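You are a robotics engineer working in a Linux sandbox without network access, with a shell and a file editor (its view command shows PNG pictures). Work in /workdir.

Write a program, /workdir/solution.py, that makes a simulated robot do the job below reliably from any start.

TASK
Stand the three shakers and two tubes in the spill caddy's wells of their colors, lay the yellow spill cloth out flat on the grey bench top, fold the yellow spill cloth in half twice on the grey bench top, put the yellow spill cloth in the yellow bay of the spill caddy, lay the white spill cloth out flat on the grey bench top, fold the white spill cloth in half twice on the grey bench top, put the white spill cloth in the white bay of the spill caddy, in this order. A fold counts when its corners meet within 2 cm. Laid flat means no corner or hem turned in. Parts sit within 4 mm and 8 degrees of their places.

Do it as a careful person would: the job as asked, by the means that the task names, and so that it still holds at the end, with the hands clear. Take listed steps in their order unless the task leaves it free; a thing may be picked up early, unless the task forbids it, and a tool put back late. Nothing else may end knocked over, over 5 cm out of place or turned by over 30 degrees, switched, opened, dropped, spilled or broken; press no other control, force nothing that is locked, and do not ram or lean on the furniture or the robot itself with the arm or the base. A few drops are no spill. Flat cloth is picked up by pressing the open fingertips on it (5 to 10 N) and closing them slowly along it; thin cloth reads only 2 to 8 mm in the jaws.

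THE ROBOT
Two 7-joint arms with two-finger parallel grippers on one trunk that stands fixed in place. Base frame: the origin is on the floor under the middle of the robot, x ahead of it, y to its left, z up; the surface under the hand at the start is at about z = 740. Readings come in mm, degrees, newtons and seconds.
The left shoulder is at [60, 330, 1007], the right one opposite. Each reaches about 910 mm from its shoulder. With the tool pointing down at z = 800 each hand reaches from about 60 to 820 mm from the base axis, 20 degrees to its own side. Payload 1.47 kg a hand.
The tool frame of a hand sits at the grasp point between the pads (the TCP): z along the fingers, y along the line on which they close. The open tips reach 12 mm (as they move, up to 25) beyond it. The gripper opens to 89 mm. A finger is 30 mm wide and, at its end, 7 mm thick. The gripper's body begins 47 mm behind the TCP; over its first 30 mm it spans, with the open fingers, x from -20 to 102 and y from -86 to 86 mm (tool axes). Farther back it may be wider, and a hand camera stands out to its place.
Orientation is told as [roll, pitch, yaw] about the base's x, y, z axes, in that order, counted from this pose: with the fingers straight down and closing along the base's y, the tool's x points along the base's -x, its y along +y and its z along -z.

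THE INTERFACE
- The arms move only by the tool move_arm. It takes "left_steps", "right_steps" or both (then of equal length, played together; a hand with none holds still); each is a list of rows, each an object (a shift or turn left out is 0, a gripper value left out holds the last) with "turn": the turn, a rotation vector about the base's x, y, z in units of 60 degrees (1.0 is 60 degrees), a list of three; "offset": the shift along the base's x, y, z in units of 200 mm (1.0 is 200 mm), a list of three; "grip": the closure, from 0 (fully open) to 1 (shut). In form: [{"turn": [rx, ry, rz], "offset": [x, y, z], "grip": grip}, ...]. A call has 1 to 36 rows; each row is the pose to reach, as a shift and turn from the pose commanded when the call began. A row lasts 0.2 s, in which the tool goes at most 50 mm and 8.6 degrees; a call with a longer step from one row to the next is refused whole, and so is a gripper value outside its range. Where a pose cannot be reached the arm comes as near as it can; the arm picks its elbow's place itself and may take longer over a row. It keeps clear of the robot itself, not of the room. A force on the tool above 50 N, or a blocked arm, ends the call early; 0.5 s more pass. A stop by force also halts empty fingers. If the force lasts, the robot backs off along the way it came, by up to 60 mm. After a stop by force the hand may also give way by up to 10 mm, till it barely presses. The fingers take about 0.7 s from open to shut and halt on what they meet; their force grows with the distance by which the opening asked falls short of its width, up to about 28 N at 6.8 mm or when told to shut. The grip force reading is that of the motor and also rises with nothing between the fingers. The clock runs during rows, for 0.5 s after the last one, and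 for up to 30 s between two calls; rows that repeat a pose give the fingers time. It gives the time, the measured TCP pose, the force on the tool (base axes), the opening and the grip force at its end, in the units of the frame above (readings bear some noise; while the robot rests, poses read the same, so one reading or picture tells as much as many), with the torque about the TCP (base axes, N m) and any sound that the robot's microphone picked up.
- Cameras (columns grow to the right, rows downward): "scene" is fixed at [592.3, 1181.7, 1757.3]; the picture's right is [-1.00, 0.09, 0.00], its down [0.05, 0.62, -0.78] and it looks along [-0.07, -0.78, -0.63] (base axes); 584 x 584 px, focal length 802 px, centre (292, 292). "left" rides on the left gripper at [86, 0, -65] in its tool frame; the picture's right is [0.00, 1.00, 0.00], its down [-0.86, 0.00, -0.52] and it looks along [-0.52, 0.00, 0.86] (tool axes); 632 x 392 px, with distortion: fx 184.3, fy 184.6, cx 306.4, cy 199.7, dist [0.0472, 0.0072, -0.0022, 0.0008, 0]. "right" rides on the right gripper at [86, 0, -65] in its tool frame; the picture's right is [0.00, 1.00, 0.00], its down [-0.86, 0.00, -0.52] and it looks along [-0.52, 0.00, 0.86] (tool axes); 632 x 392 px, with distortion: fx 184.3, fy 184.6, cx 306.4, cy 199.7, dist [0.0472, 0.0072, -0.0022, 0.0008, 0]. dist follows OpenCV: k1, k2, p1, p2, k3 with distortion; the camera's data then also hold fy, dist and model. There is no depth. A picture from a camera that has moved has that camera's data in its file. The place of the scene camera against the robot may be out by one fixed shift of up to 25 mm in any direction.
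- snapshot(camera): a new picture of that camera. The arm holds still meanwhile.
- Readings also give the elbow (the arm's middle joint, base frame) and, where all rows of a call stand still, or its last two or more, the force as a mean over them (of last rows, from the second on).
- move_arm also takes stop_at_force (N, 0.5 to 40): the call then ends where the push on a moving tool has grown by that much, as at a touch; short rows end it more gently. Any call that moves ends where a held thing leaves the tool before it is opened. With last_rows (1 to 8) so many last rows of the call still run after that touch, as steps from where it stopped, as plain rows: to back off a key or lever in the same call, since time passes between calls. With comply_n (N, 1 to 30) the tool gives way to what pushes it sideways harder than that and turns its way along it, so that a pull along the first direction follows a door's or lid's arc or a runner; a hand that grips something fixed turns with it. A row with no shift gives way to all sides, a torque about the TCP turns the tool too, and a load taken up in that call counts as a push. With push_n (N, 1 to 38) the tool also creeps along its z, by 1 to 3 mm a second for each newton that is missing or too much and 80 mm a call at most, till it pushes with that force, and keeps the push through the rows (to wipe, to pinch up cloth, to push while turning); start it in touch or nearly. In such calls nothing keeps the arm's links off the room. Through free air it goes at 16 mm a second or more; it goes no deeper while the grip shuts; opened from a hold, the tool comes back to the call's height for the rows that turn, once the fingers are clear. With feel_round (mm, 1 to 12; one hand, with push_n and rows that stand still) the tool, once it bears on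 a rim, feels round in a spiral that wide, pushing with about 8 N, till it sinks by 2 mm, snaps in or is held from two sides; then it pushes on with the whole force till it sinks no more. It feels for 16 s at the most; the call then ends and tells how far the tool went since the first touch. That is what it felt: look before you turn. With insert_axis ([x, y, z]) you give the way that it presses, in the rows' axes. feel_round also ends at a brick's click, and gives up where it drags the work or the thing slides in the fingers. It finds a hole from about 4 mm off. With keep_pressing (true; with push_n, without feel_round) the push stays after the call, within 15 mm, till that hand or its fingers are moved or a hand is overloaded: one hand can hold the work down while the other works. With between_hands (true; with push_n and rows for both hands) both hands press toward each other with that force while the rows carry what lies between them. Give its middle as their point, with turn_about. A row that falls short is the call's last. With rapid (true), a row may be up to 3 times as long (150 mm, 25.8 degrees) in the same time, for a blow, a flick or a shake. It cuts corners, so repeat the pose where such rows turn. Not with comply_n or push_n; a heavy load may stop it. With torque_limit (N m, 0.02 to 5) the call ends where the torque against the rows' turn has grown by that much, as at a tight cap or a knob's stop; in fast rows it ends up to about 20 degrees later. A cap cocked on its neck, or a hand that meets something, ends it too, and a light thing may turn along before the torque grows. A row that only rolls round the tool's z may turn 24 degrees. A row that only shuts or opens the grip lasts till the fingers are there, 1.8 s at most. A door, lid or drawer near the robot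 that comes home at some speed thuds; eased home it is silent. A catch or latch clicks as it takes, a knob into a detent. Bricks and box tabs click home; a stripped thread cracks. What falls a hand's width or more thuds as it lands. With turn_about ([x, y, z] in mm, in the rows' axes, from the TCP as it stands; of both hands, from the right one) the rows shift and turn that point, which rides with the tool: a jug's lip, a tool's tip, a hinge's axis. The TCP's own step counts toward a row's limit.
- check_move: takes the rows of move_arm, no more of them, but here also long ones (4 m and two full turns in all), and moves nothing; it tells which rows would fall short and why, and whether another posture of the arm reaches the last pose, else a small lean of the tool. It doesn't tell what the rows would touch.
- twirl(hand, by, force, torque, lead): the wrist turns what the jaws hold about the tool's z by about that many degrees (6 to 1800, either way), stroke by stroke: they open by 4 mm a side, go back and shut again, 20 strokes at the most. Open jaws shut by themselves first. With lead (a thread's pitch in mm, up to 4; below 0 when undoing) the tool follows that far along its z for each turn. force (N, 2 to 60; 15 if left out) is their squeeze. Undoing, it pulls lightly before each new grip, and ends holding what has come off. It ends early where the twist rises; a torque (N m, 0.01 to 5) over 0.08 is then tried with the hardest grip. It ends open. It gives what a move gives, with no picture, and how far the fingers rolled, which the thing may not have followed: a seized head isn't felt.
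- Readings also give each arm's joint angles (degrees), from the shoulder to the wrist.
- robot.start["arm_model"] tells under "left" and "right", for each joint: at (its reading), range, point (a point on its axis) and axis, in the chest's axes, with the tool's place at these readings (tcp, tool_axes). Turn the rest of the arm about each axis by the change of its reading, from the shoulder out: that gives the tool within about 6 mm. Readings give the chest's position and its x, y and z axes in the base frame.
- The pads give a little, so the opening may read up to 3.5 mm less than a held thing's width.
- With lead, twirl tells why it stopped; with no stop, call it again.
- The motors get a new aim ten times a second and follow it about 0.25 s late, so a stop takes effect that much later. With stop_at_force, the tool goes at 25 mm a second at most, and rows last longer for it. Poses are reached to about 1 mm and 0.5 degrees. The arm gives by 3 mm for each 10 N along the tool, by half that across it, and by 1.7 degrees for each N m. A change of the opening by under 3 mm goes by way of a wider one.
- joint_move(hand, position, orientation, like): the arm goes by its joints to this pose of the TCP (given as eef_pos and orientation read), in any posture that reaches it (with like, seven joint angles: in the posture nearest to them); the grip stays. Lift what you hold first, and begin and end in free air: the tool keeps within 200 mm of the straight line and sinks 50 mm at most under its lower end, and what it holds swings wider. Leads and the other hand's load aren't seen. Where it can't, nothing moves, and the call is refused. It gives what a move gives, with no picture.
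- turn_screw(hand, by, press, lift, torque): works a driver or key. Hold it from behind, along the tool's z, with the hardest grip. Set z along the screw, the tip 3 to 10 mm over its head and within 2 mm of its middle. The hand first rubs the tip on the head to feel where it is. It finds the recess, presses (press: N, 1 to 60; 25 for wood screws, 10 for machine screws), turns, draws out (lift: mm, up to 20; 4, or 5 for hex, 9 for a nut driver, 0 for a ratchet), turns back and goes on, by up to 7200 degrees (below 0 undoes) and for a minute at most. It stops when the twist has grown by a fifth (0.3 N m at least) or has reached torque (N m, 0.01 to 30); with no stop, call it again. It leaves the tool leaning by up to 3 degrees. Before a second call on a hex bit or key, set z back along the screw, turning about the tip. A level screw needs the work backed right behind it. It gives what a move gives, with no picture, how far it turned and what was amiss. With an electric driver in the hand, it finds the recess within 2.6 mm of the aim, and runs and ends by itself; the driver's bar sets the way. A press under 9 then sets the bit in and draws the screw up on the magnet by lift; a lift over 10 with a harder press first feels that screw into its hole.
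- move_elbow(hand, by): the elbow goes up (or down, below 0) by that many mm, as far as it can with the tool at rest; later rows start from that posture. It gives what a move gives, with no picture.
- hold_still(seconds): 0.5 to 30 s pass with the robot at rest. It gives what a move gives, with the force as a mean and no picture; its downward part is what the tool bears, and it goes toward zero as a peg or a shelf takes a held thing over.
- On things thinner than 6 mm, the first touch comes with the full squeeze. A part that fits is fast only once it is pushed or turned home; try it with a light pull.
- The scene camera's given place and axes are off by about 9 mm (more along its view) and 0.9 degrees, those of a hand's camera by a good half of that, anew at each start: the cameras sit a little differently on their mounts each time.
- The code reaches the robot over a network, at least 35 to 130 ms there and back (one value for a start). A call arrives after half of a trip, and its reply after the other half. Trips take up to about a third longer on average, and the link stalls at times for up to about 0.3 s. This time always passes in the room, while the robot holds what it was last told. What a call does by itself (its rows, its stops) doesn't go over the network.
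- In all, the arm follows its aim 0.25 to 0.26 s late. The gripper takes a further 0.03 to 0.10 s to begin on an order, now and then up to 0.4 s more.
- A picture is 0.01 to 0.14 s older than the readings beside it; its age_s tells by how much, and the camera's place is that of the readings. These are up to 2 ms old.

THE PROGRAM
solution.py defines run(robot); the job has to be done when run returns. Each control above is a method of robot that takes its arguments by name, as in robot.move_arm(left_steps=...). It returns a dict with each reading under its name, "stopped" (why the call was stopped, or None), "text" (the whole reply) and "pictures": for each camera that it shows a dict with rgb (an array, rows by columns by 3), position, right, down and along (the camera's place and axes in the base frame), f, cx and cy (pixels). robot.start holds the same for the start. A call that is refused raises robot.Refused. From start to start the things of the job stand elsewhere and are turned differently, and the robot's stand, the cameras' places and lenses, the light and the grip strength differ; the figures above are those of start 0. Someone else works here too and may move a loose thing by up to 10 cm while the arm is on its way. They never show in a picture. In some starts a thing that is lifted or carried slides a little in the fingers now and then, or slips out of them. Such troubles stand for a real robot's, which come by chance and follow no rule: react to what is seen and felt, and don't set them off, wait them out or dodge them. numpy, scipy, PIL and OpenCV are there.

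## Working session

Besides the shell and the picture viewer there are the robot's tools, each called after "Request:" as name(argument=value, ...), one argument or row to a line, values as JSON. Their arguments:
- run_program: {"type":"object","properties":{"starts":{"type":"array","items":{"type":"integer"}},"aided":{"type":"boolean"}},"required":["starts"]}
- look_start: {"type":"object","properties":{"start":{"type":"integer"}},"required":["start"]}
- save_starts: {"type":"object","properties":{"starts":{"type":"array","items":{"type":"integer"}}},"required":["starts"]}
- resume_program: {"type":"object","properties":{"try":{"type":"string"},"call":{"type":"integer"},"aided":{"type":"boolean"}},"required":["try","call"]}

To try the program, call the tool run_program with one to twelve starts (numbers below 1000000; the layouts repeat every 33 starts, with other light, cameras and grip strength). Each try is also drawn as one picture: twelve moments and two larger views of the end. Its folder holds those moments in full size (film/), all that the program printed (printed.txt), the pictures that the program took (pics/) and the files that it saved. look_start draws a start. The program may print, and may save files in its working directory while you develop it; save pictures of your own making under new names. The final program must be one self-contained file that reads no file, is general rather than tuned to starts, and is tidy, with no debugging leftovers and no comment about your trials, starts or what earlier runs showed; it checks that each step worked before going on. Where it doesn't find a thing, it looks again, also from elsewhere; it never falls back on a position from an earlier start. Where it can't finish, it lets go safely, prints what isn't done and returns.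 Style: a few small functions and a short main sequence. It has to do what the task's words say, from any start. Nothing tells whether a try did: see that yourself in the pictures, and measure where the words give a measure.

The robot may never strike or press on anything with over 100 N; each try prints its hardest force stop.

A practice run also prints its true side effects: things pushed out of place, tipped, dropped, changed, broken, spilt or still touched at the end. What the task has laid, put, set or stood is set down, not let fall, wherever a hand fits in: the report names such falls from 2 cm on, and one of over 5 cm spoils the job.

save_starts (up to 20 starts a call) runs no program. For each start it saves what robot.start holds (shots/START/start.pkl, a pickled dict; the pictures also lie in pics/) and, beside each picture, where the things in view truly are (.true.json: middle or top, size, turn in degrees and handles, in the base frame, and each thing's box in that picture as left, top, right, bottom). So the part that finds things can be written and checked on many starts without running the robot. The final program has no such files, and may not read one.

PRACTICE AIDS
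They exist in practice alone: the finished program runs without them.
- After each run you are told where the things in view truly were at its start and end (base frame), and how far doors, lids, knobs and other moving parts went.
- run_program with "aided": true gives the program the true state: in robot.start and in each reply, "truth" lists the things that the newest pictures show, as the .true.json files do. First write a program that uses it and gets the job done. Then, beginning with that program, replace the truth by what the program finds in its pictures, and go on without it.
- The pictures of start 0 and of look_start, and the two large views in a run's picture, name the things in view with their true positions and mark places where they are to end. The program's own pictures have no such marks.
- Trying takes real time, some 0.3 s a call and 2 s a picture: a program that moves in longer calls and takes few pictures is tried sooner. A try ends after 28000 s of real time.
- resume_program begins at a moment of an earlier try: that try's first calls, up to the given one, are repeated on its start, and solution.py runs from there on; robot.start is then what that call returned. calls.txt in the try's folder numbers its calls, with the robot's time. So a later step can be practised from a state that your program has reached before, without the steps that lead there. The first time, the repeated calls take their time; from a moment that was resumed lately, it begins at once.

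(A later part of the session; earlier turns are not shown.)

```bash
cd /workdir; cat dev/parts_016/80_fold.py; cat dev/devx.py; cat dev/dbg.py
```

```text
# ---------------------------------------------------------------- folding

FINGER = 7.0                # thickness of a fingertip
Pack = collections.namedtuple("Pack", "outline end hem corner top size")


def first_fold(rig, room, outline):
    """Pinches a ridge along the sheet's middle line, lifts it till both halves hang, and trails them down."""
    corners = np.array([corner.place for corner in outline.corners])
    middles = (corners + np.roll(corners, 1, 0)) / 2
    line = max(middles - np.roll(middles, 2, 0), key=lambda v: v[1])
    reach = np.linalg.norm(line) / 2 - 34
    grips, ways = {}, {}
    for hand in HANDS:
        spot = corners.mean(0) + SIDE[hand] * reach * unit(line) - P.get("off1", 4) * perp(unit(line))
        grips[hand] = tips_at(spot, LAYER, wrist_turn(hand, spot, heading(SIDE[hand] * line)))
        end = tips_at((room.low[0] + 115, room.zone[1] + SIDE[hand] * reach), 13, 90 * SIDE[hand])
        ways[hand] = laying_way(end, HOME, 92, 230)
    hover(rig, grips)
    if pinch(rig, grips):
        if rig.move({hand: [raised(p, 125), raised(ways[hand][0], 12)] for hand, p in grips.items()}, step=20, settle=2):
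            rig.move(ways, step=20)
        release(rig, HANDS, 36)


def side_towards(outline, direction):
    """The outward direction of that side of the cloth which most nearly faces this way."""
    long = outline.box()[1]
    return max((long, -long, perp(long), -perp(long)), key=lambda side: side @ direction)


def easy_turn(rig, hand, xy, direction):
    """Of the two turns that put the jaws square to that direction, the handier one."""
    turns = (wrist_turn(hand, xy, direction + flip) for flip in (90, -90))
    return min(turns, key=lambda turn: abs(turn - bearing(hand, xy)) + 0.2 * abs(turn - rig.aim[hand][3]))


def straddle(hold, out, height, drop, turn):
    """The stance with one fingertip on `hold` at that height, and the other one farther `out`, lower by `drop`."""
    def stance(opening):
        span = max(opening, 2.4 * abs(drop), 10) + FINGER
        tilt = math.degrees(math.asin(drop / span))
        return tips_at(hold + out * (span - FINGER) / 2, height - drop * (1 - FINGER / span) / 2, turn, -tilt * out)
    return stance


def press_evenly(rig, hand, hold, out, height, drop, turn, jaws, force):
    """Sets both fingertips down and tilts the hand till they share the push; returns the stance that does so."""
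    stance = straddle(hold, out, height, drop, turn)
    rig.move({hand: raised(stance(jaws), 24)}, step=25, settle=2, opening=jaws)
    idle_force, idle_moment = rig.force(hand), rig.moment(hand)
    rig.move({hand: raised(stance(jaws), -3)}, step=6, stop_at_force=5)
    rig.fingers([hand], [jaws] * 4, push_n=force)
    for _ in range(3):
        push = rig.force(hand) - idle_force
        moment = 1000 * (rig.moment(hand) - idle_moment) - np.cross(TIP * tool_axes(rig.pose[hand])[:, 2], push)
        share = np.clip(moment[:2] @ -perp(out) / max(push[2], 3) / (jaws + FINGER) * 2, -1, 1)
        print(f"share {share:.2f} drop {drop:.1f} z {rig.pose[hand][2] - stance(jaws)[2]:.1f}", push)  #DEV
        if abs(share) < 0.55:
            break
        drop -= 1.2 * share
        level = straddle(hold, out, height, drop, turn)
        rig.play({hand: [rig.aim[hand] + level(jaws) - stance(jaws)] * 5}, [jaws] * 5, push_n=force)
        stance = level
    return stance


def pinch_rim(rig, hand, rim, out, span, layers, turn):
    """Holds the cloth down `span` inside its rim, and gathers all its layers up from outside with the other finger."""
    jaws, thickness = span + 7, layers * LAYER
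    hover(rig, {hand: tips_at(rim + (7 - span) / 2 * out, 0, turn)}, jaws)
    stance = press_evenly(rig, hand, rim - span * out, out, thickness, thickness + P.get("drop", 1.0), turn, jaws, P.get("force", 10))
    rig.fingers([hand], [jaws, *np.linspace(jaws, 0, 11)[1:], 0], stance, push_n=P.get("force", 10))
    print("RIM", span, layers, rig.opening(hand), rig.reply[hand + "_grip_force"])  #DEV
    return holding(rig, [hand])


def second_fold(rig, outline, span=45, lean=40, height=26, over=0, aside=0):
    """Takes the strip by its right end and turns it over onto the left end."""
    middle, _, length, _ = outline.box()
    out = side_towards(outline, (0, -1))
    middle = middle + aside * perp(out)
    turn = easy_turn(rig, LEFT, middle, heading(out))
    if pinch_rim(rig, LEFT, middle + out * length / 2, out, span, 2, turn):
        P["own"](rig, LEFT, "pinched")  #DEV
        start, end = length / 2 - span + 5, span + 5 - over - length / 2
        arc = ((start - 5, 28, -0.2), (0.55 * start, 58, 0.15), (0, 68, 0.5), (0.6 * end, 55, 0.8), (end, height, 1))
        rig.move({LEFT: [tips_at(middle + out * along, up, turn, out * lean * share) for along, up, share in arc]}, step=14, settle=2)
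        P["own"](rig, LEFT, "end")  #DEV
    release(rig, [LEFT], 42, out * math.cos(math.radians(lean)))


def top_corner(view, corner, end, hem):
    """The corner of the uppermost layer: where the shade first falls off, going outward from the pack's middle."""
    steps = np.arange(-64, 16, 0.6)
    places = corner + steps[:, None, None] * end + steps[None, :, None] * hem
    rgb, top = view.sample(np.dstack([places, np.full(places.shape[:2], BENCH + 10)]))
    for axis, blur in enumerate(((1.2, 3.5), (3.5, 1.2))):
        shade = ndimage.gaussian_filter(np.log(rgb[..., :2].mean(-1)), blur)
        top &= ~np.maximum.accumulate(ndimage.correlate1d(shade, [1, 0, 0, 0, 0, -1, 0], axis) > 0.07, axis)
    cells = places[biggest_blob(ndimage.binary_opening(top, np.ones((11, 11))))]
    P["close"] = (rgb, top)  #DEV
    return cells[np.argmax(cells @ (end + hem))] + 2 * (end + hem) if len(cells) else corner - 64 * (end + hem)


def close_look(rig, xy, direction):
    """A picture from low over xy, with the camera on that side of the hand if the arm allows."""
    choices = (camera_over(xy, BENCH + 170, wrist_turn(RIGHT, xy, direction + swing), lean)
               for lean in (17, 30) for swing in (0, 90, -90, 180))
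    p = max(choices, key=lambda p: min(slack(RIGHT, p), 15))
    travel(rig, RIGHT, [at_height(p, 930), p], opening=FULL_OPEN)
    return rig.look(RIGHT)


def nearer_hand(xy):
    return RIGHT if gap(xy, shoulder(RIGHT)) < 660 else LEFT


def see_pack(rig, room, colour, end, hem):
    """The twice folded cloth, whose open sides face roughly those ways."""
    outline = see_cloth(rig, room, colour)
    end, hem = side_towards(outline, end), side_towards(outline, hem)
    near = outline.points[np.linalg.norm(outline.points - outline.points[np.argmax(outline.points @ (end + hem))], axis=1) < 30]
    corner = (near @ end).max() * end + (near @ hem).max() * hem
    spot = corner + 25 * (end + hem)
    top = top_corner(close_look(rig, spot, heading(end + hem)), corner, end, hem)
    return Pack(outline, end, hem, corner, top, np.ptp(outline.points @ np.c_[end, hem], axis=0))


def slide_top(rig, pack, by):
    """Pins the lower layers' end with one finger, and slides the uppermost layer toward it with the other."""
    beside = pack.top - 24 * pack.hem
    reach = next((d for d in range(60) if pack.outline.depth(beside + d * pack.end) < 0), 0)
    hold = beside + (reach - 6) * pack.end
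    hand, jaws = nearer_hand(hold), 52
    turn = easy_turn(rig, hand, hold, heading(pack.end))
    hover(rig, {hand: tips_at(hold - pack.end * jaws / 2, 0, turn)}, jaws)
    stance = press_evenly(rig, hand, hold, -pack.end, 3 * LAYER, -LAYER, turn, jaws, P.get("slideforce", 6))
    rig.fingers([hand], [*np.linspace(jaws, jaws - by, 1 + max(1, int(by / 4))), jaws - by, jaws - by], stance, push_n=P.get("slideforce", 6))
    P["own"](rig, hand, "slid")  #DEV
    withdraw(rig, [hand])


def pull_top(rig, spot, way, by, layers):
    """Pinches the uppermost layer alone and draws it that way."""
    hand = nearer_hand(spot)
    p = tips_at(spot, layers * LAYER, easy_turn(rig, hand, spot, heading(way)))
    hover(rig, {hand: p})
    if pinch(rig, {hand: p}, force=6, still=-way):
        rig.move({hand: rig.aim[hand] + [*(by * way), 4, 0, 0, 0]}, step=6, settle=1)
        P["own"](rig, hand, "pulled")  #DEV
        release(rig, [hand], still=-way)


def lift_pack(rig, hand, rim, out, reach, span, turn):
    """Takes all four layers by that rim and lifts till they hang; tells whether that worked."""
    if pinch_rim(rig, hand, rim, out, span, 4, turn):
        way = [tips_at(rim - out * (span + back), up, turn) for back, up in ((2, 45), (37, 2 * reach - span + 30))]
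        if rig.move({hand: way}, step=14, settle=3):
            P["own"](rig, hand, "hang")  #DEV
            return True
    release(rig, [hand], span + 5, -out)
    return False


def pack_way(middle, out, reach, span, turn, floor, slant=np.zeros(2)):
    """Poses that lay a hanging pack down round that middle, its held side ending toward `out`."""
    hang, run = 2 * reach - span, reach - span + 8
    profile = ((run + 62, hang + 26, 0), (run + 62, hang - 2, 0), (run + 35, hang - 12, 5), (22, 38, 15), (0, 14, 15))
    return [tips_at(middle + out * (run - back), floor + up, turn, slant - lean * out) for back, up, lean in profile]


def bay_ways(room, colour, reach, span, flip):
    """The ways to lay a pack into its bay with the hand's camera on that side of it, as (cost, out, poses)."""
    middle, obstacles = bay_middle(room, colour), room.obstacles(None)
    ahead = towards(bearing(RIGHT, middle))
    for quarter, lean in itertools.product(range(4), (0, 10, 20, 30, 40)):
        out = towards(room.caddy[2] + 90 * quarter)
        way = pack_way(middle, out, reach, span, wrist_turn(RIGHT, middle, heading(out) + flip), FLOOR - BENCH, lean * ahead)
        spare = way_slack(RIGHT, [at_height(way[0], 940), *way])
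        if spare > 0:
            free = min(room.clearance(way[-1] + [*(14 * out), 0, 0, 0, 0], span + 5, obstacles), *(room.clearance(p, 20, obstacles) for p in way))
            if free > 1:
                yield lean * (0.2 + abs(ahead @ perp(out)) + max(ahead @ out, 0)) / 10 - min(spare, 20) / 20 - min(free, 10) / 10, out, way


def bay_middle(room, colour):
    return on_caddy(room.caddy, BAYS[colour], FLOOR)[:2]


def stow(rig, room, colour, pack, span=45, aside=10):
    """Lifts the folded cloth by its crease and lays it into its bay."""
    out, middle, reach = -pack.hem, pack.outline.box()[0], pack.size[1] / 2
    rim = middle + out * reach + aside * pack.end
    plans = [(cost, turn, side, way) for flip in (90, -90) for turn in [wrist_turn(RIGHT, rim, heading(out) + flip)]
             if way_slack(RIGHT, [tips_at(rim - out * span / 2, up, turn, -15 * out) for up in (0, 150)]) > -5
             for cost, side, way in bay_ways(room, colour, reach, span, flip)]
    if not plans:
        raise Trouble(f"the {colour} bay is out of reach")
    _, turn, side, way = min(plans, key=lambda plan: plan[0])
    way = [p + [*(aside * (pack.end @ perp(out)) * perp(side)), 0, 0, 0, 0] for p in way]
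    print("bay", turn, side, way[0])  #DEV
    if lift_pack(rig, RIGHT, rim, out, reach, span, turn):
        if rig.move({RIGHT: [at_height(rig.aim[RIGHT], 965), at_height(way[0], 965)]}, step=30, settle=2):
            rig.move({RIGHT: way}, step=14)
        release(rig, [RIGHT], span + 5, -side)


from sol import *
import glob
def save(im,tag): cv2.imwrite(f's_{len(glob.glob("s_*.png")):02d}_{tag}.png',im)
def crop(v,pt,l,r,u,d,tag,name):
    a,b=np.clip(v.pixels(np.array(pt,float)).astype(int),0,[631,391])
    im=np.pad(v.rgb,((200,200),(200,200),(0,0)))[b-u+200:b+d+200,a-l+200:a+r+200,::-1].astype('u1').copy(); cv2.putText(im,tag,(2,11),0,.4,(0,0,255),1); save(im,name)
def own(rig,hand,tag):
    crop(rig.look(hand),rig.pose[hand][:3]+tool_axes(rig.pose[hand])[:,2]*40,80,80,110,60,tag,'own'+tag)
def front(rig,before):
    a=unit(before[4:]); low=pose(before[:2]+25*a,before[2]-95,before[3],70*a); low[:2]-=30*a
    rig.move({RIGHT:low},settle=1); crop(rig.look(RIGHT),MEETING-[0,0,10],60,60,110,70,P['tag'],'front'); rig.move({RIGHT:before})
def side(rig,xy,tag,name,half=130):
    p=pose(xy+[0,20],BENCH+68,90,(0,-45)); travel(rig,LEFT,[pose(p,930,90),pose(p,860,90,(0,-45)),p],opening=FULL_OPEN)
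    crop(rig.look(LEFT),[*xy,BENCH+8],half,half,62,22,tag,name); rig.move({LEFT:[at_height(p,850),pose(p,930,90)]})
def probe(rig,xy,d,floor=0):
    h=nearer_hand(xy); p=pose(xy,792+floor,easy_turn(rig,h,xy,d))
    if gap(p,rig.aim[h])>20 or rig.aim[h][2]>805: travel(rig,h,[at_height(rig.aim[h],max(860,rig.aim[h][2])),at_height(p,860),p],opening=0)
    else: rig.move({h:[at_height(rig.aim[h],p[2]),p]},settle=1)
    rig.move({h:at_height(p,760)},step=3,stop_at_force=2); z,f=rig.pose[h][2],rig.force(h)[2]
    rig.fingers([h],[0,0,0],push_n=4); z2,f2=rig.pose[h][2],rig.force(h)[2]
    return z2-TIP-BENCH-floor,f'{z2-TIP-BENCH-floor:.1f}@{f2:.0f}'
P['own']=own; P['front']=front
def record(rig,room,colour,end,hem,tag):
    P['tag']=tag; k=see_pack(rig,room,colour,end,hem); lag=(k.corner-k.top)@np.c_[k.end,k.hem]; rgb,top=P['close']
    im=np.clip(rgb*150/np.median(rgb[:40,:40,1]),0,255).astype('u1'); px=lambda p:tuple(int(v) for v in (((p-k.corner)@np.c_[k.end,k.hem]+64)/.6)[::-1])
    cv2.circle(im,px(k.top),2,(0,0,255),-1); cv2.circle(im,px(k.corner),2,(255,0,0),-1); im=im[::-1,::-1,::-1].transpose(1,0,2).copy()
    cv2.putText(im,tag,(1,118),0,.36,(0,0,160),1); cv2.putText(im,f'{k.size[0]:.0f}x{k.size[1]:.0f} {lag[0]:.0f},{lag[1]:.0f}',(1,130),0,.36,(0,0,160),1); save(im,'pack')
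    t=touch(rig,k)
    print('PACK',len(glob.glob('s_*.png'))-1,colour,tag,f'size {k.size[0]:.0f} {k.size[1]:.0f} lag {lag[0]:.0f} {lag[1]:.0f} corner',k.corner-room.zone,f'{heading(k.hem):.0f}',t)
    side(rig,k.corner-62*k.end,tag+' '+t,'side'); return k
def touch(rig,k):
    diag=unit(k.end+k.hem); out=[]
    for d in (14,22):
        h,t=probe(rig,k.corner+diag*(7-d),heading(diag)); out.append(f'{d}:{t}')
        if h>8.5: break
    rise(rig); return ' '.join(out)
"""wraps the robot for logging; redirects prints to log.txt"""
import sys,os,time,json,traceback,numpy as np
class Spy:
    def __init__(s,robot):
        s.r=robot; s.Refused=robot.Refused; s.start=robot.start; s.n=0; s.t=0; s.t0=time.time(); s.truth={}; s.quiet=False; s.stop=1e12
        s.keep(robot.start)
        s.out=sys.stdout; sys.stdout=open('log.txt','w',buffering=1)
    def keep(s,r):
        for t in r.get('truth',[]): s.truth[t['name']]=t
    def __getattr__(s,name):
        def call(**kw):
            if time.time()>s.stop: raise KeyError('time is up')
            r=getattr(s.r,name)(**kw); s.n+=1; s.keep(r); s.t=r.get('t',s.t)
            if name=='snapshot': print(f'   #{s.n} snap',(sorted(__import__('glob').glob('pics/*.png')) or [kw['camera']])[-1]); return r
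            hs=[h for h in ('left','right') if h+'_steps' in kw or kw.get('hand')==h]
            o={k:v for k,v in kw.items() if not k.endswith('_steps')}
            if 't' in r:
                print(f"   #{s.n} t={r['t']} rt={time.time()-s.t0:.0f}",name if name!='move_arm' else '',o or '',*[f"{h[0].upper()}{len(kw.get(h+'_steps',[]))} {r[h+'_eef_pos']} {r[h+'_orientation']} F{r[h+'_contact_force']} w{r[h+'_opening']} g{r[h+'_grip_force']} J{[round(j) for j in r[h+'_joint angles']]} E{[round(j) for j in r[h+'_elbow']]}" for h in hs])
            for l in r['text'].split('\n'):
                if not l.startswith(('t:','left_','right_','chest','left joints','right joints')): print('   TEXT',l[:260])
            return r
        return call
def start_no(): return int(os.getcwd().split('start')[-1])
```

```bash
cd /workdir; ls -la dev/sim; wc -l dev/sim/*.py; cat dev/lab016.py; cat dev/rows.py; cat dev/mock.py; cat dev/t17.py
```

```text
total 3860
drwxr-xr-x 2 agent agent    4096 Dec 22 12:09 .
drwxr-xr-x 8 agent agent    4096 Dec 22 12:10 ..
-rw-r--r-- 1 agent agent   10888 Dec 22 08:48 cl.py
-rw-r--r-- 1 agent agent     348 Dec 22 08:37 e1.py
-rw-r--r-- 1 agent agent     641 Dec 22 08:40 e2.py
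-rw-r--r-- 1 agent agent     157 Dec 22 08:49 e3.py
-rw-r--r-- 1 agent agent     510 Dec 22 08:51 e4.py
-rw-r--r-- 1 agent agent    1043 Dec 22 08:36 m0.py
-rw-r--r-- 1 agent agent    3977 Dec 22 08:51 st.py
-rw-r--r-- 1 agent agent 3903997 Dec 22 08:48 strips.pkl
  136 dev/sim/cl.py
    5 dev/sim/e1.py
   11 dev/sim/e2.py
    2 dev/sim/e3.py
    8 dev/sim/e4.py
   15 dev/sim/m0.py
   58 dev/sim/st.py
  235 total
import sys; sys.path.insert(0,'/workdir/dev')
from sol import *
from dbg import *
from devx import *
FOLDS=[dict(span=45,lean=38),dict(span=32,lean=38),dict(span=45,lean=48,height=28,aside=20),dict(span=26,lean=45,height=22,aside=15),dict(span=38,lean=48,height=24,over=6),dict(span=38,lean=38,height=26,aside=32)]
MOVES=[('crease',45,0),('crease',45,22),('crease',32,0),('end',48,25),('hem',45,30),('crease',58,10),('crease',32,30)]
def cycle(rig,room,colour,n,j):
    o=flatten(rig,room,colour); print('FLAT')
    first_fold(rig,room,o); P['tag']='fold1'; room.cloths[colour]=np.array([room.low[0]+170,room.zone[1]]); o=see_cloth(rig,room,colour)
    if not (243<o.box()[2]<264 and o.box()[3]<137): print('BADFOLD1'); return None
    ends(rig,o,'f1')
    if (n//6+j)%4==3:
        hem=side_towards(o,OUT); e=perp(hem); c=o.points[np.argmax(o.points@(e+hem))]
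        pull_top(rig,c-38*e-28*hem,e,12,2); P['tag']='shear'; o=see_cloth(rig,room,colour); ends(rig,o,'sh'); print('SHEAR')
    f=(n+j)%6; print('FOLD',f,FOLDS[f]); second_fold(rig,o,**FOLDS[f])
    k,lag=record(rig,room,colour,perp(OUT),OUT,f'fold{f}')
    if max(k.size)>165: return k
    for way in (['slide','pull'],['pull','slide'])[(n//3+j)%2]:
        if 11<lag[0]<45:
            if way=='slide': slide_top(rig,k,min(lag[0]-5,22))
            else: pull_top(rig,k.top-35*k.end-24*k.hem,k.end,lag[0]-3,4)
            k,lag=record(rig,room,colour,k.end,k.hem,way)
    touch(rig,k)
    for m in range(2):
        if max(k.size)>155: break
        q=(n+2*j+3*m)%7; side,span,off=MOVES[q]; out,across={'crease':(-k.hem,k.end),'end':(k.end,k.hem),'hem':(k.hem,k.end)}[side]
        shift(rig,room,k,out,span,across*off); room.cloths[colour]=room.zone
        k,lag=record(rig,room,colour,k.end,k.hem,f'{side}{span}+{off}')
        if np.linalg.norm(lag)<26: touch(rig,k)
    return k
def run(robot):
    np.set_printoptions(precision=1,suppress=True,linewidth=250)
    s=Spy(robot); rig=Rig(s); room=Room(); n=start_no()
    try:
        first_survey(rig,room)
        print('bench',room.low,room.high,'caddy',room.caddy,'mount',rig.mount[RIGHT])
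        stock_bottles(rig,room); print('BOTTLES DONE')
        for ci,colour in enumerate(BAYS):
            choose_zone(room,colour); print('zone',room.zone); P['tag']='first'
            for j in range(3):
                k=cycle(rig,room,colour,n,2*ci+j)
                if k is None: continue
                if j>0 or time.time()-s.t0>3000: break
                rise(rig); drag_out(rig,room,k.outline,[min(k.outline.corners,key=lambda c:gap(c.place,k.corner))]); P['tag']='undo'
            if ci==0:
                stow(rig,room,colour,k)
                w=look_at(rig,RIGHT,bay_middle(room,colour),1000,0); save(np.clip(w.sample(Grid.around(bay_middle(room,colour),110,.78).at(752))[0],0,255).astype('u1')[::-1,::-1,::-1],'bay')
        print('DONE')
    except Exception: print(traceback.format_exc())
"""rows.py run scale start:first-last ... : s_ pictures side by side, one row each"""
import sys,glob,cv2,numpy as np
run,scale=sys.argv[1],float(sys.argv[2]); rows=[]
for a in sys.argv[3:]:
    ims=[]
    for part in a.split('+'):
        s,r=part.split(':'); idx=[k for q in r.split(',') for k in range(int(q.split('-')[0]),int(q.split('-')[-1])+1)]
        ims+=[cv2.imread(f) for k in idx for f in glob.glob(f'/workdir/runs/{run}_start{s}/s_{k:02d}_*.png')]
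    ims=[cv2.resize(i,None,fx=scale,fy=scale,interpolation=cv2.INTER_CUBIC) for i in ims]; H=max(i.shape[0] for i in ims)
    r=np.hstack([np.pad(i,((0,H-i.shape[0]),(0,2),(0,0))) for i in ims]); cv2.putText(r,a,(2,H-5),0,.5,(255,255,255),1); rows.append(r)
W=max(r.shape[1] for r in rows); cv2.imwrite('/workdir/dev/view/a.png',np.vstack([np.pad(r,((0,2),(0,W-r.shape[1]),(0,0))) for r in rows]))
from off import *
from t12 import room_of
import devx
class Fake:
    class Refused(Exception): pass
    def __init__(s):
        s.P={h:PARKED[h][:3].copy() for h in HANDS}; s.A={h:tool_axes(PARKED[h]) for h in HANDS}; s.w={h:88.6 for h in HANDS}; s.t={h:0. for h in HANDS}; s.low=[]; s.n=0; s.start=s.reply()
    def reply(s):
        r={'stopped':None,'text':'','t':0}
        for h in HANDS:
            r[h+'_eef_pos']=s.P[h].tolist(); r[h+'_orientation']=Rotation.from_matrix(s.A[h]*[-1,1,-1]).as_euler('xyz',degrees=True).tolist()
            r[h+'_joint angles']=[0]*6+[SIDE[h]*(s.t[h]-bearing(h,s.P[h]))]; r[h+'_opening']=max(s.w[h],6); r[h+'_contact_force']=[0,0,0]; r[h+'_moment']=[0,0,0]; r[h+'_grip_force']=0; r[h+'_elbow']=(shoulder(h)+[0,90*(s.n%3==0),290]).tolist()
        return r
    def move_arm(s,**kw):
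        s.n+=1
        for h in HANDS:
            rows=kw.get(h+'_steps')
            if not rows: continue
            assert len(rows)<=36; P0,A0=s.P[h].copy(),s.A[h].copy()
            for r in rows:
                P=P0+200*np.array(r.get('offset',[0,0,0])); A=Rotation.from_rotvec(60*np.array(r.get('turn',[0,0,0])),degrees=True).as_matrix()@A0
                assert np.linalg.norm(P-s.P[h])<=50 and np.degrees(Rotation.from_matrix(A@s.A[h].T).magnitude())<=8.6,(P,s.P[h])
                s.P[h],s.A[h]=P,A; s.w[h]=88.6*(1-r['grip']) if 'grip' in r else s.w[h]
                lean=unit(A[:2,2])*math.degrees(math.acos(np.clip(-A[2,2],-1,1))); t=-heading(tool_axes(pose((0,0),0,0,lean)).T@A[:,0]); s.t[h]+=wrap(t-s.t[h])
                p=np.array([*P,s.t[h],*lean]); sl=slack(h,p)
                if sl<0: s.low.append((h,p.round(),round(sl)))
        return s.reply()
    def move_elbow(s,**kw): return s.reply()
    def joint_move(s,**kw): return s.reply()
    def snapshot(s,camera):
        f=sorted(glob.glob(f'/workdir/runs/014_start100/pics/*_{camera}.png'))[3]; return {'pictures':{camera:load(f).picture}}
def outline_of(run,k,shift=None):
    L=[l for l in open(f'/workdir/runs/{run}/log.txt') if l.startswith('SEE')][k]; f=glob.glob(f'/workdir/runs/{run}/o_{k:02d}*')[0]; im=cv2.imread(f); c=np.array([float(x) for x in L.split('[')[1].split(']')[0].split()])
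    g=Grid.around(c if shift is None else shift,210,1.25); rgb=im[::-1,::-1,::-1].astype('f4')+1
    m=(yellowness(rgb) if 'yellow' in f else whiteness(rgb))>.45
    if 'white' in f and 'first' in L: m[:,int(168+(65/1.25)):]=False
    return Outline(biggest_blob(ndimage.binary_opening(ndimage.binary_fill_holes(ndimage.binary_closing(m,iterations=3)))),g),im,g
def rect(c,a,b,t=0):
    g=Grid.around(c,200,1.5); d=g.xy-c; return Outline((abs(d@towards(t))<a/2)&(abs(d@perp(towards(t)))<b/2),g)
from mock import *
import tempfile,io,contextlib,sol; os.chdir(tempfile.mkdtemp()); np.set_printoptions(precision=0,suppress=True,linewidth=200)
sys.path.insert(0,'/workdir'); import solution as S
def fake_see(rig,room,colour):
    t=P.get('tag'); sol.look_at(rig,RIGHT,room.zone,1120)
    return rect(room.zone,249,249,4) if t in('first','undo') else rect(np.array([room.low[0]+260,room.zone[1]]),128,254,2) if t in ('fold1','shear') else rect(room.zone+[10,0],128,131,3)
sol.see_cloth=S.see_cloth=fake_see
real=sol.top_corner
def tc(v,c,e,h): real(v,c,e,h); return c-20*e-4*h
sol.top_corner=devx.top_corner=tc
for s in (28,23,10,5,12,9):
  for ci,col in enumerate(BAYS):
    r=room_of(s); choose_zone(r,col); f=Fake(); rig=Rig(f)
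    with contextlib.redirect_stdout(io.StringIO()) as o:
        P['tag']='first'; k=S.cycle(rig,r,col,s,ci)
    print(s,col,k,f.n,len(f.low),min([w for w in f.low if w[0]==RIGHT],key=lambda w:w[2],default=0),min([w for w in f.low if w[0]==LEFT],key=lambda w:w[2],default=0),[l for l in o.getvalue().split('\n') if l.startswith(('bay','NO'))])
```

```bash
cd /workdir; grep -h PACK runs/016_start*/log.txt | cut -c1-150 | head -120; ls runs/016_start124 | head -80 | tr '\n' ' '
```

```text
PACK 4 yellow fold4 size 146.2 127.1 lag 53.6 37.4
PACK 6 yellow crease58+10 size 134.8 127.1 lag 30.8 15.2
PACK 8 yellow crease45+22 size 134.8 128.4 lag 23.6 9.2
PACK 13 yellow fold5 size 141.0 130.9 lag 54.8 20.6
PACK 15 yellow crease45+0 size 140.1 130.9 lag 40.4 13.4
PACK 17 yellow end48+25 size 138.4 129.6 lag 27.8 15.8
PACK 24 white fold0 size 137.5 127.3 lag 30.2 12.8
PACK 26 white pull size 133.1 128.3 lag 42.2 8.6
PACK 28 white slide size 129.6 129.4 lag 36.2 8.0
PACK 30 white crease32+0 size 133.0 126.5 lag 12.8 16.4
PACK 32 white crease58+10 size 130.1 128.7 lag 12.2 26.6
PACK 4 yellow fold5 size 136.9 132.1 lag 42.2 17.0
PACK 6 yellow pull size 135.3 134.4 lag 43.4 15.8
PACK 8 yellow slide size 135.8 137.8 lag 41.6 15.8
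PACK 10 yellow crease32+30 size 139.3 133.2 lag 43.4 12.8
PACK 12 yellow crease32+0 size 142.4 130.1 lag 53.0 6.8
PACK 17 yellow fold0 size 134.3 126.8 lag 29.0 20.6
PACK 19 yellow slide size 133.1 130.7 lag 30.8 11.6
PACK 21 yellow pull size 137.1 131.3 lag 54.2 10.4
PACK 23 yellow crease45+22 size 144.6 136.2 lag 39.2 8.0
PACK 25 yellow hem45+30 size 142.3 129.0 lag 32.6 18.8
PACK 32 white fold1 size 132.0 127.5 lag 47.6 14.6
PACK 34 white end48+25 size 143.0 129.3 lag 48.2 12.2
PACK 36 white crease32+30 size 151.5 128.0 lag -17.8 -17.8
PACK 4 yellow fold0 size 131.7 128.2 lag 30.8 9.8
PACK 6 yellow slide size 130.7 128.7 lag 27.8 5.6
PACK 8 yellow pull size 133.1 128.8 lag 29.0 5.6
PACK 10 yellow crease45+0 size 150.2 129.5 lag 36.2 3.8
PACK 12 yellow end48+25 size 146.2 128.2 lag 38.6 32.6
PACK 4 yellow fold1 size 136.0 130.6 lag 36.8 18.2
PACK 6 yellow slide size 135.7 131.1 lag 32.6 15.2
PACK 8 yellow pull size 135.5 128.6 lag 40.4 11.0
PACK 10 yellow crease45+22 size 140.0 134.4 lag 50.6 0.2
PACK 12 yellow hem45+30 size 145.8 136.3 lag 56.0 6.8
PACK 20 yellow fold3 size 252.8 126.0 lag 4.4 6.8
PACK 30 white fold3 size 128.7 129.2 lag 33.8 12.2
PACK 32 white slide size 128.2 125.7 lag 36.2 14.0
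PACK 34 white pull size 129.2 127.0 lag 27.8 5.0
PACK 36 white crease58+10 size 131.9 125.8 lag 26.0 6.8
PACK 38 white crease45+22 size 133.6 125.4 lag 24.8 8.6
PACK 4 yellow fold2 size 135.5 133.1 lag 56.0 23.0
PACK 6 yellow crease32+0 size 139.5 133.5 lag 45.2 3.8
PACK 8 yellow crease58+10 size 132.0 129.9 lag 22.4 9.8
PACK 13 yellow fold3 size 133.5 130.5 lag 38.6 17.0
PACK 15 yellow pull size 137.3 128.0 lag 44.0 12.2
PACK 17 yellow slide size 136.2 130.9 lag 38.6 9.8
PACK 19 yellow hem45+30 size 134.0 128.3 lag 38.6 6.2
PACK 21 yellow crease45+0 size 145.9 131.3 lag 42.2 5.0
PACK 31 white fold4 size 133.4 128.0 lag 43.4 11.6
PACK 33 white slide size 136.0 126.9 lag 40.4 10.4
PACK 35 white pull size 134.0 125.8 lag 48.8 5.6
PACK 37 white crease32+30 size 139.2 128.7 lag 43.4 3.8
PACK 39 white crease32+0 size 139.6 133.5 lag 40.4 3.2
PACK 44 white fold5 size 143.3 132.0 lag -17.8 -17.8
PACK 46 white crease45+22 size 143.2 135.9 lag 53.0 18.2
PACK 48 white hem45+30 size 148.9 126.8 lag -17.8 -17.8
PACK 4 yellow fold4 size 131.1 131.4 lag 34.4 14.6
PACK 6 yellow pull size 131.3 134.4 lag 33.8 7.4
PACK 8 yellow slide size 129.4 132.8 lag 24.8 3.2
PACK 10 yellow hem45+30 size 150.4 126.7 lag 14.6 8.6
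PACK 12 yellow crease45+0 size 146.0 129.7 lag 2.6 7.4
PACK 17 yellow fold5 size 144.7 126.7 lag 45.8 6.8
PACK 19 yellow crease32+30 size 141.8 142.7 lag 46.4 -14.8
PACK 21 yellow crease32+0 size 147.8 143.9 lag 56.0 -4.0
PACK 31 white fold0 size 127.6 127.8 lag 27.2 8.0
PACK 33 white pull size 130.3 127.9 lag 30.8 5.0
PACK 35 white slide size 130.3 128.6 lag 30.2 5.6
PACK 37 white crease45+22 size 133.8 130.0 lag 29.6 4.4
PACK 39 white hem45+30 size 132.8 131.4 lag 22.4 2.0
PACK 44 white fold1 size 148.6 127.4 lag 6.2 0.2
PACK 46 white end48+25 size 149.7 145.5 lag 42.8 9.8
PACK 48 white crease32+30 size 150.8 142.0 lag 9.8 8.6
PACK 4 yellow fold5 size 131.6 134.0 lag 44.0 4.4
PACK 6 yellow pull size 137.8 136.4 lag 50.0 -1.6
PACK 8 yellow crease58+10 size 138.6 132.6 lag 41.0 2.6
PACK 10 yellow crease45+22 size 139.5 130.5 lag 41.6 3.2
PACK 15 yellow fold0 size 137.6 129.0 lag -17.8 -17.8
PACK 17 yellow crease45+0 size 139.6 130.4 lag 45.8 2.0
PACK 19 yellow end48+25 size 137.7 131.8 lag 48.2 8.6
PACK 29 white fold1 size 173.7 156.0 lag 12.8 12.8
PACK 4 yellow fold0 size 133.5 130.9 lag 32.6 14.0
PACK 6 yellow slide size 128.8 131.0 lag 24.8 8.0
PACK 8 yellow pull size 130.7 130.3 lag 25.4 7.4
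PACK 10 yellow crease32+30 size 129.6 131.5 lag 23.0 3.2
PACK 12 yellow crease32+0 size 136.4 131.9 lag 28.4 2.0
PACK 20 yellow fold1 size 150.8 132.0 lag 4.4 0.8
PACK 22 yellow crease45+22 size 152.1 131.4 lag 36.8 14.0
PACK 24 yellow hem45+30 size 150.1 130.6 lag 36.8 10.4
PACK 31 white fold2 size 132.2 128.3 lag 23.6 12.8
PACK 33 white slide size 133.3 128.5 lag 24.2 11.6
PACK 35 white pull size 130.3 131.8 lag 24.2 17.6
PACK 37 white end48+25 size 136.9 132.0 lag 21.2 6.2
PACK 39 white crease32+30 size 136.2 126.1 lag 27.8 6.8
PACK 4 yellow fold1 size 138.0 130.5 lag 42.8 8.0
PACK 6 yellow slide size 136.5 130.5 lag 35.0 5.0
PACK 8 yellow pull size 142.2 132.0 lag 54.2 0.8
PACK 10 yellow crease45+0 size 141.0 130.8 lag 43.4 5.6
PACK 12 yellow end48+25 size 136.6 133.6 lag 29.6 5.0
PACK 20 yellow fold2 size 149.3 124.5 lag -17.8 -17.8
PACK 22 yellow crease32+0 size 150.2 135.9 lag 53.0 -1.6
PACK 24 yellow crease58+10 size 150.8 130.9 lag -17.8 -17.8
PACK 31 white fold3 size 132.6 131.9 lag 44.0 19.4
PACK 33 white slide size 138.0 131.8 lag 40.4 17.6
PACK 35 white pull size 137.9 127.9 lag 55.4 11.6
PACK 37 white hem45+30 size 151.8 131.5 lag 44.6 -6.4
PACK 39 white crease45+0 size 159.4 128.4 lag 48.8 -10.0
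PACK 4 yellow fold2 size 142.5 126.5 lag 50.6 17.0
PACK 6 yellow crease45+22 size 145.8 129.6 lag -17.8 -17.8
PACK 8 yellow hem45+30 size 152.4 131.0 lag 10.4 6.2
PACK 4 yellow fold3 size 147.7 129.1 lag 52.4 16.4
PACK 6 yellow crease32+0 size 143.4 128.5 lag 51.8 6.2
PACK 8 yellow crease58+10 size 150.8 126.7 lag -17.8 -17.8
PACK 16 yellow fold4 size 135.0 130.5 lag -17.8 -17.8
PACK 18 yellow hem45+30 size 138.2 133.1 lag 53.0 1.4
PACK 20 yellow crease45+0 size 137.8 131.5 lag 38.6 8.6
PACK 27 white fold5 size 134.5 129.8 lag 40.4 15.8
PACK 29 white pull size 140.1 129.6 lag 56.0 10.4
PACK 31 white crease32+30 size 144.0 129.2 lag 52.4 -0.4
PACK 33 white crease32+0 size 142.4 130.2 lag 45.8 0.2
PACK 38 white fold0 size 131.4 130.9 lag 24.2 20.6
calls.txt film film.png log.txt o_00_yellow.png o_01_yellow.png o_02_yellow.png o_03_yellow.png o_04_yellow.png o_05_yellow.png o_06_yellow.png o_07_yellow.png o_08_yellow.png o_09_yellow.png o_10_yellow.png o_11_yellow.png o_12_yellow.png o_13_yellow.png o_14_yellow.png o_15_yellow.png o_16_yellow.png o_17_yellow.png o_18_yellow.png o_19_yellow.png o_20_yellow.png o_21_yellow.png o_22_yellow.png o_23_white.png o_24_white.png o_25_white.png o_26_white.png o_27_white.png o_28_white.png o_29_white.png o_30_white.png o_31_white.png printed.txt s_00_strip.png s_01_strip.png s_02_ownpinched.png s_03_ownend.png s_04_pack.png s_05_ownhang.png s_06_pack.png s_07_ownhang.png s_08_pack.png s_09_strip.png s_10_strip.png s_11_ownpinched.png s_12_ownend.png s_13_pack.png s_14_ownhang.png s_15_pack.png s_16_ownhang.png s_17_pack.png s_18_ownhang.png s_19_bay.png s_20_strip.png s_21_strip.png s_22_ownpinched.png s_23_ownend.png s_24_pack.png s_25_ownpulled.png s_26_pack.png s_27_ownslid.png s_28_pack.png s_29_ownhang.png s_30_pack.png s_31_ownhang.png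 s_32_pack.png solution.py 
```

```bash
cd /workdir; for f in runs/016_start*/log.txt; do grep -E "^SEE .* (fold1|shear) |^SHEAR|^FOLD|^PACK .* fold" $f | grep -B2 -A3 SHEAR | cut -c1-140 | sed "s|^|$(echo $f | cut -c15-17) |"; done; cat dev/sim/st.py | head -70
```

```text
127 SEE 40 yellow fold1 1 [358.5 134.9] side 174.4 box 250.9 123.8 [(84, 0.8), (98, 0.6), (89, 1.4), (98, 1.2)]
127 SEE 41 yellow shear 1 [360.2 143.2] side 174.5 box 251.6 124.5 [(88, 0.3), (99, 0.7), (98, 1.3), (82, 1.5)]
127 SHEAR
127 FOLD 3 {'span': 26, 'lean': 45, 'height': 22, 'aside': 15}
127 PACK 20 yellow fold3 size 252.8 126.0 lag 4.4 6.8
127 SEE 46 white fold1 1 [359.5 151.9] side 178.0 box 251.0 129.7 [(89, 0.1), (90, 0.1), (81, 0.4), (89, 0.1)]
127 SEE 47 white shear 1 [362.  164.3] side 177.4 box 252.1 128.0 [(91, 0.2), (90, 0.1), (103, 0.9), (87, 0.3)]
127 SHEAR
127 FOLD 3 {'span': 26, 'lean': 45, 'height': 22, 'aside': 15}
127 PACK 30 white fold3 size 128.7 129.2 lag 33.8 12.2
128 SEE 25 white fold1 1 [361.4  81.2] side 177.8 box 254.3 127.9 [(89, 0.0), (88, 0.8), (92, 0.2), (89, 0.5)]
128 SEE 26 white shear 1 [364.8  91.6] side 177.3 box 254.8 128.0 [(88, 0.0), (90, 0.7), (103, 1.2), (94, 0.7)]
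128 SHEAR
128 FOLD 4 {'span': 38, 'lean': 48, 'height': 24, 'over': 6}
128 PACK 31 white fold4 size 133.4 128.0 lag 43.4 11.6
128 SEE 37 white fold1 1 [367.5  79.6] side 177.5 box 250.5 127.3 [(86, 0.1), (87, 0.5), (90, 0.1), (86, 0.3)]
130 SEE 21 white fold1 1 [367.4  45.1] side 179.2 box 255.0 127.4 [(89, 0.1), (88, 0.3), (98, 0.6), (85, 0.3)]
130 SEE 22 white shear 1 [371.9  53. ] side 177.4 box 253.5 127.1 [(81, 0.9), (90, 0.1), (92, 0.7), (96, 0.6)]
130 SHEAR
130 FOLD 0 {'span': 45, 'lean': 38}
130 PACK 31 white fold0 size 127.6 127.8 lag 27.2 8.0
130 SEE 31 white fold1 1 [367.5  47. ] side 178.0 box 256.3 126.0 [(86, 0.1), (88, 0.4), (92, 0.9), (84, 0.3)]
131 SEE 30 white fold1 1 [377.3  21.9] side 178.5 box 260.3 127.5 [(78, 0.6), (90, 0.6), (93, 0.4), (80, 1.0)]
131 SEE 31 white shear 1 [381.6  33.1] side 177.1 box 258.5 127.3 [(81, 0.4), (91, 0.5), (90, 0.2), (82, 0.4)]
131 SHEAR
131 FOLD 1 {'span': 32, 'lean': 38}
131 SEE 32 white fold1 1 [389.1  92.4] side 143.5 box 173.7 156.0 [(121, 2.1), (103, 1.5), (97, 0.8), (86, 0.2), (83, 0.4)]
131 PACK 29 white fold1 size 173.7 156.0 lag 12.8 12.8
132 SEE 16 yellow fold1 1 [365.3  20.4] side 178.3 box 255.0 128.9 [(85, 0.6), (88, 0.1), (89, 0.5), (86, 0.1)]
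132 SEE 17 yellow shear 1 [368.8  28.7] side 178.4 box 255.5 129.7 [(87, 0.4), (89, 0.2), (90, 0.3), (86, 0.1)]
132 SHEAR
132 FOLD 1 {'span': 32, 'lean': 38}
132 SEE 18 yellow fold1 1 [360.3 124.8] side 137.5 box 150.8 132.0 [(94, 1.4), (96, 1.5), (90, 0.1), (85, 0.2)]
132 PACK 20 yellow fold1 size 150.8 132.0 lag 4.4 0.8
133 SEE 18 yellow fold1 1 [357.  -81.4] side 177.1 box 258.8 126.0 [(99, 1.1), (105, 1.1), (93, 0.3), (91, 0.2)]
133 SEE 19 yellow shear 1 [360.3 -80.4] side 172.5 box 251.6 126.0 [(97, 1.2), (107, 1.2), (87, 0.0), (72, 2.3)]
133 SHEAR
133 FOLD 2 {'span': 45, 'lean': 48, 'height': 28, 'aside': 20}
133 PACK 20 yellow fold2 size 149.3 124.5 lag -17.8 -17.8
133 SEE 28 white fold1 1 [380.4  19.8] side 178.1 box 251.2 128.5 [(84, 0.2), (94, 0.7), (90, 0.1), (86, 0.2)]
135 SEE 16 yellow fold1 1 [373.9  23. ] side 179.1 box 253.7 128.2 [(88, 0.3), (92, 0.4), (92, 0.3), (86, 0.9)]
135 SEE 17 yellow shear 1 [376.7  34.5] side 179.4 box 255.2 128.8 [(85, 0.6), (92, 0.4), (91, 0.2), (97, 0.9)]
135 SHEAR
135 FOLD 4 {'span': 38, 'lean': 48, 'height': 24, 'over': 6}
135 PACK 16 yellow fold4 size 135.0 130.5 lag -17.8 -17.8
135 SEE 24 white fold1 1 [376.4  20.6] side 177.7 box 250.5 128.5 [(86, 0.1), (92, 0.8), (93, 0.3), (85, 0.2)]
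from cl import *
np.set_printoptions(precision=0,suppress=True,linewidth=200)
def rep(c):
    k=c.corners(); o=k[np.argsort(k[:,2])]; d=o[:,:2]-o[0,:2]
    return f'spread {c.spread():4.1f} end {d[1:,1]} hem {d[1:,0]} size {np.ptp(c.X,axis=0)}'
def endover(c,xs=(0,),deep=12,over=0,h=8,top=90):
    y0,y1=c.X[:,1].min(),c.X[:,1].max(); x0=(c.X[:,0].min()+c.X[:,0].max())/2
    for i,x in enumerate(xs): c.grab(i,np.concatenate([c.under((x0+x+k,y0+d)) for k in (-12,0,12) for d in (deep-8,deep+8)]))
    L=y1-y0-2*deep+over; way=[(0,L*a,z,-r,0,0) for a,z,r in ((.03,25,40),(.2,top*.8,75),(.5,top,110),(.8,top*.6,150),(1,h,175))]
    c.carry({k:way for k in c.grips},150); c.run(.2); c.shot('held'); c.grips.clear(); c.run(.8)
def midline(c,off=0,run=230,xs=(0,),w=50,sweep=28):
    m=(c.X.min(0)+c.X.max(0))/2; pleat(c,'m',[(m[0]+x,m[1]-off) for x in xs],(0,1),w,2)
    way=[(0,0,123),(0,-15,13+92-12),(0,-(run-102),13+92-sweep),(0,-(run-30),27),(0,-run,11)]
    c.carry({k:way for k in c.grips},150); c.shot('held'); c.grips.clear(); c.run(.8)
def clamp(c,name,sets): 
    c.grab(name,np.concatenate(sets))
def rimfold(c,xs=(0,),deep=24,lam=6,over=0,h=20,lean=40,top=70,skew=0,speed=120,wait=.2,press=None,arc=None,keep=False):
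    """edge grip `deep` inside the right end; tips go over to `deep` inside the left end"""
    y0,y1=c.X[:,1].min(),c.X[:,1].max(); x1=c.X[:,0].max(); L=y1-y0-2*deep+over; loc={}; st={}
    for i,x in enumerate(xs):
        uv=[]; l=[]
        for k in (-11,11):
            u=c.under((x1-62+x+k,y0+deep+3))
            if len(u)<2: u=np.array([u[0],u[0]*[-1,1]])
            for r in (0,12):
                uv+=[[u[0][0],-125+deep-r],[u[-1][0],-125+deep-r-lam]]; l+=[(k,r,c.T/2),(k,r,-c.T/2)]
        c.grab(i,np.array(uv)); loc[i]=np.array(l); st[i]=c.goal(i)
    A=np.array([(0,3,0),(.01,6,80),(.05,28,82),(.24,top*.85,90+.15*lean),(.5,top,90+.5*lean),(.8,max(h,top*.8),90+.8*lean),(1,h,90+lean)])
    if arc: A=np.array([(0,3,0),(.01,6,80)]+arc)
    d=np.r_[0,np.cumsum(np.hypot(np.diff(A[:,0])*L,np.diff(A[:,1]))+.4*abs(np.diff(A[:,2])))]
    def f(t):
        a,z,r=(np.interp(t*d[-1],d,A[:,j]) for j in range(3)); r=np.radians(r); up=np.array([0,-np.cos(r),np.sin(r)]); n=np.array([0,np.sin(r),np.cos(r)]); out={}; b=min(1,t*d[-1]/d[1])
        for i,x in enumerate(xs):
            l=loc[i]; g=np.array([x1-62+x+skew*a,y0+deep+a*L,z])+l[:,:1]*[1,0,0]+l[:,1:2]*up+l[:,2:]*n; out[i]=g*b+(1-b)*st[i]
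        return out
    c.run(d[-1]/speed,f); c.run(wait); c.shot('held',az=0,el=12,scale=1.4,size=(260,110))
    if not keep: c.grips.clear(); c.run(.8)
ENS=[dict(N=13,Lb=18,shear=1),dict(N=13,Lb=22,shear=1.5),dict(N=13,Lb=20,shear=4,mu=.8,mut=.8),dict(N=17,Lb=16,shear=1.5),dict(N=15,Lb=16,shear=2,mu=.7)]
def strips():
    import pickle
    if not os.path.exists('strips.pkl'):
        S=[]
        for a in ENS:
            c=Cloth(**a); fold1(c,0); k=c.corners(); c=Cloth(**a); fold1(c,(k[2,0]-k[1,0])/2); S.append(c); print(a,c.corners().ravel(),np.ptp(c.X,axis=0))
        pickle.dump(S,open('strips.pkl','wb'))
    return pickle.load(open('strips.pkl','rb'))
def rep(c):
    k=c.corners(); o=k[[1,2,3,0]]; d=o[:,:2]-o[0,:2]
    return f'{c.spread():3.0f} e{d[1,1]:4.0f}{d[2,1]:4.0f}{d[3,1]:4.0f} h{d[1,0]:4.0f}{d[2,0]:4.0f}{d[3,0]:4.0f} L{np.ptp(c.X[:,1]):4.0f} H{np.ptp(c.X[:,2]):3.0f} d{o[0,1]-125:3.0f}'
def _job(a):
    i,f,kw=a; c=copy.deepcopy(S[i]); c.film=[]; f(c,**kw); c.shot('',az=0,el=12,scale=1.4,size=(260,110)); return rep(c),c.film
def table(cases,which=None,show=True):
    global S
    from multiprocessing import Pool
    S=strips(); which=which or range(len(S)); R=Pool(2).map(_job,[(i,f,kw) for f,kw in cases for i in which],1); n=len(which)
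    for j,(f,kw) in enumerate(cases): print(f.__name__,kw); print('   ',*[r[0] for r in R[j*n:j*n+n]],sep=' | ')
    if show: save([np.vstack(r[1]) for r in R],n)
REAL=dict(deep=45,over=-5,lam=8,arc=[(.03,28,82),(.23,58,96),(.52,68,109),(.81,55,120),(1,26,128)],speed=90)
```

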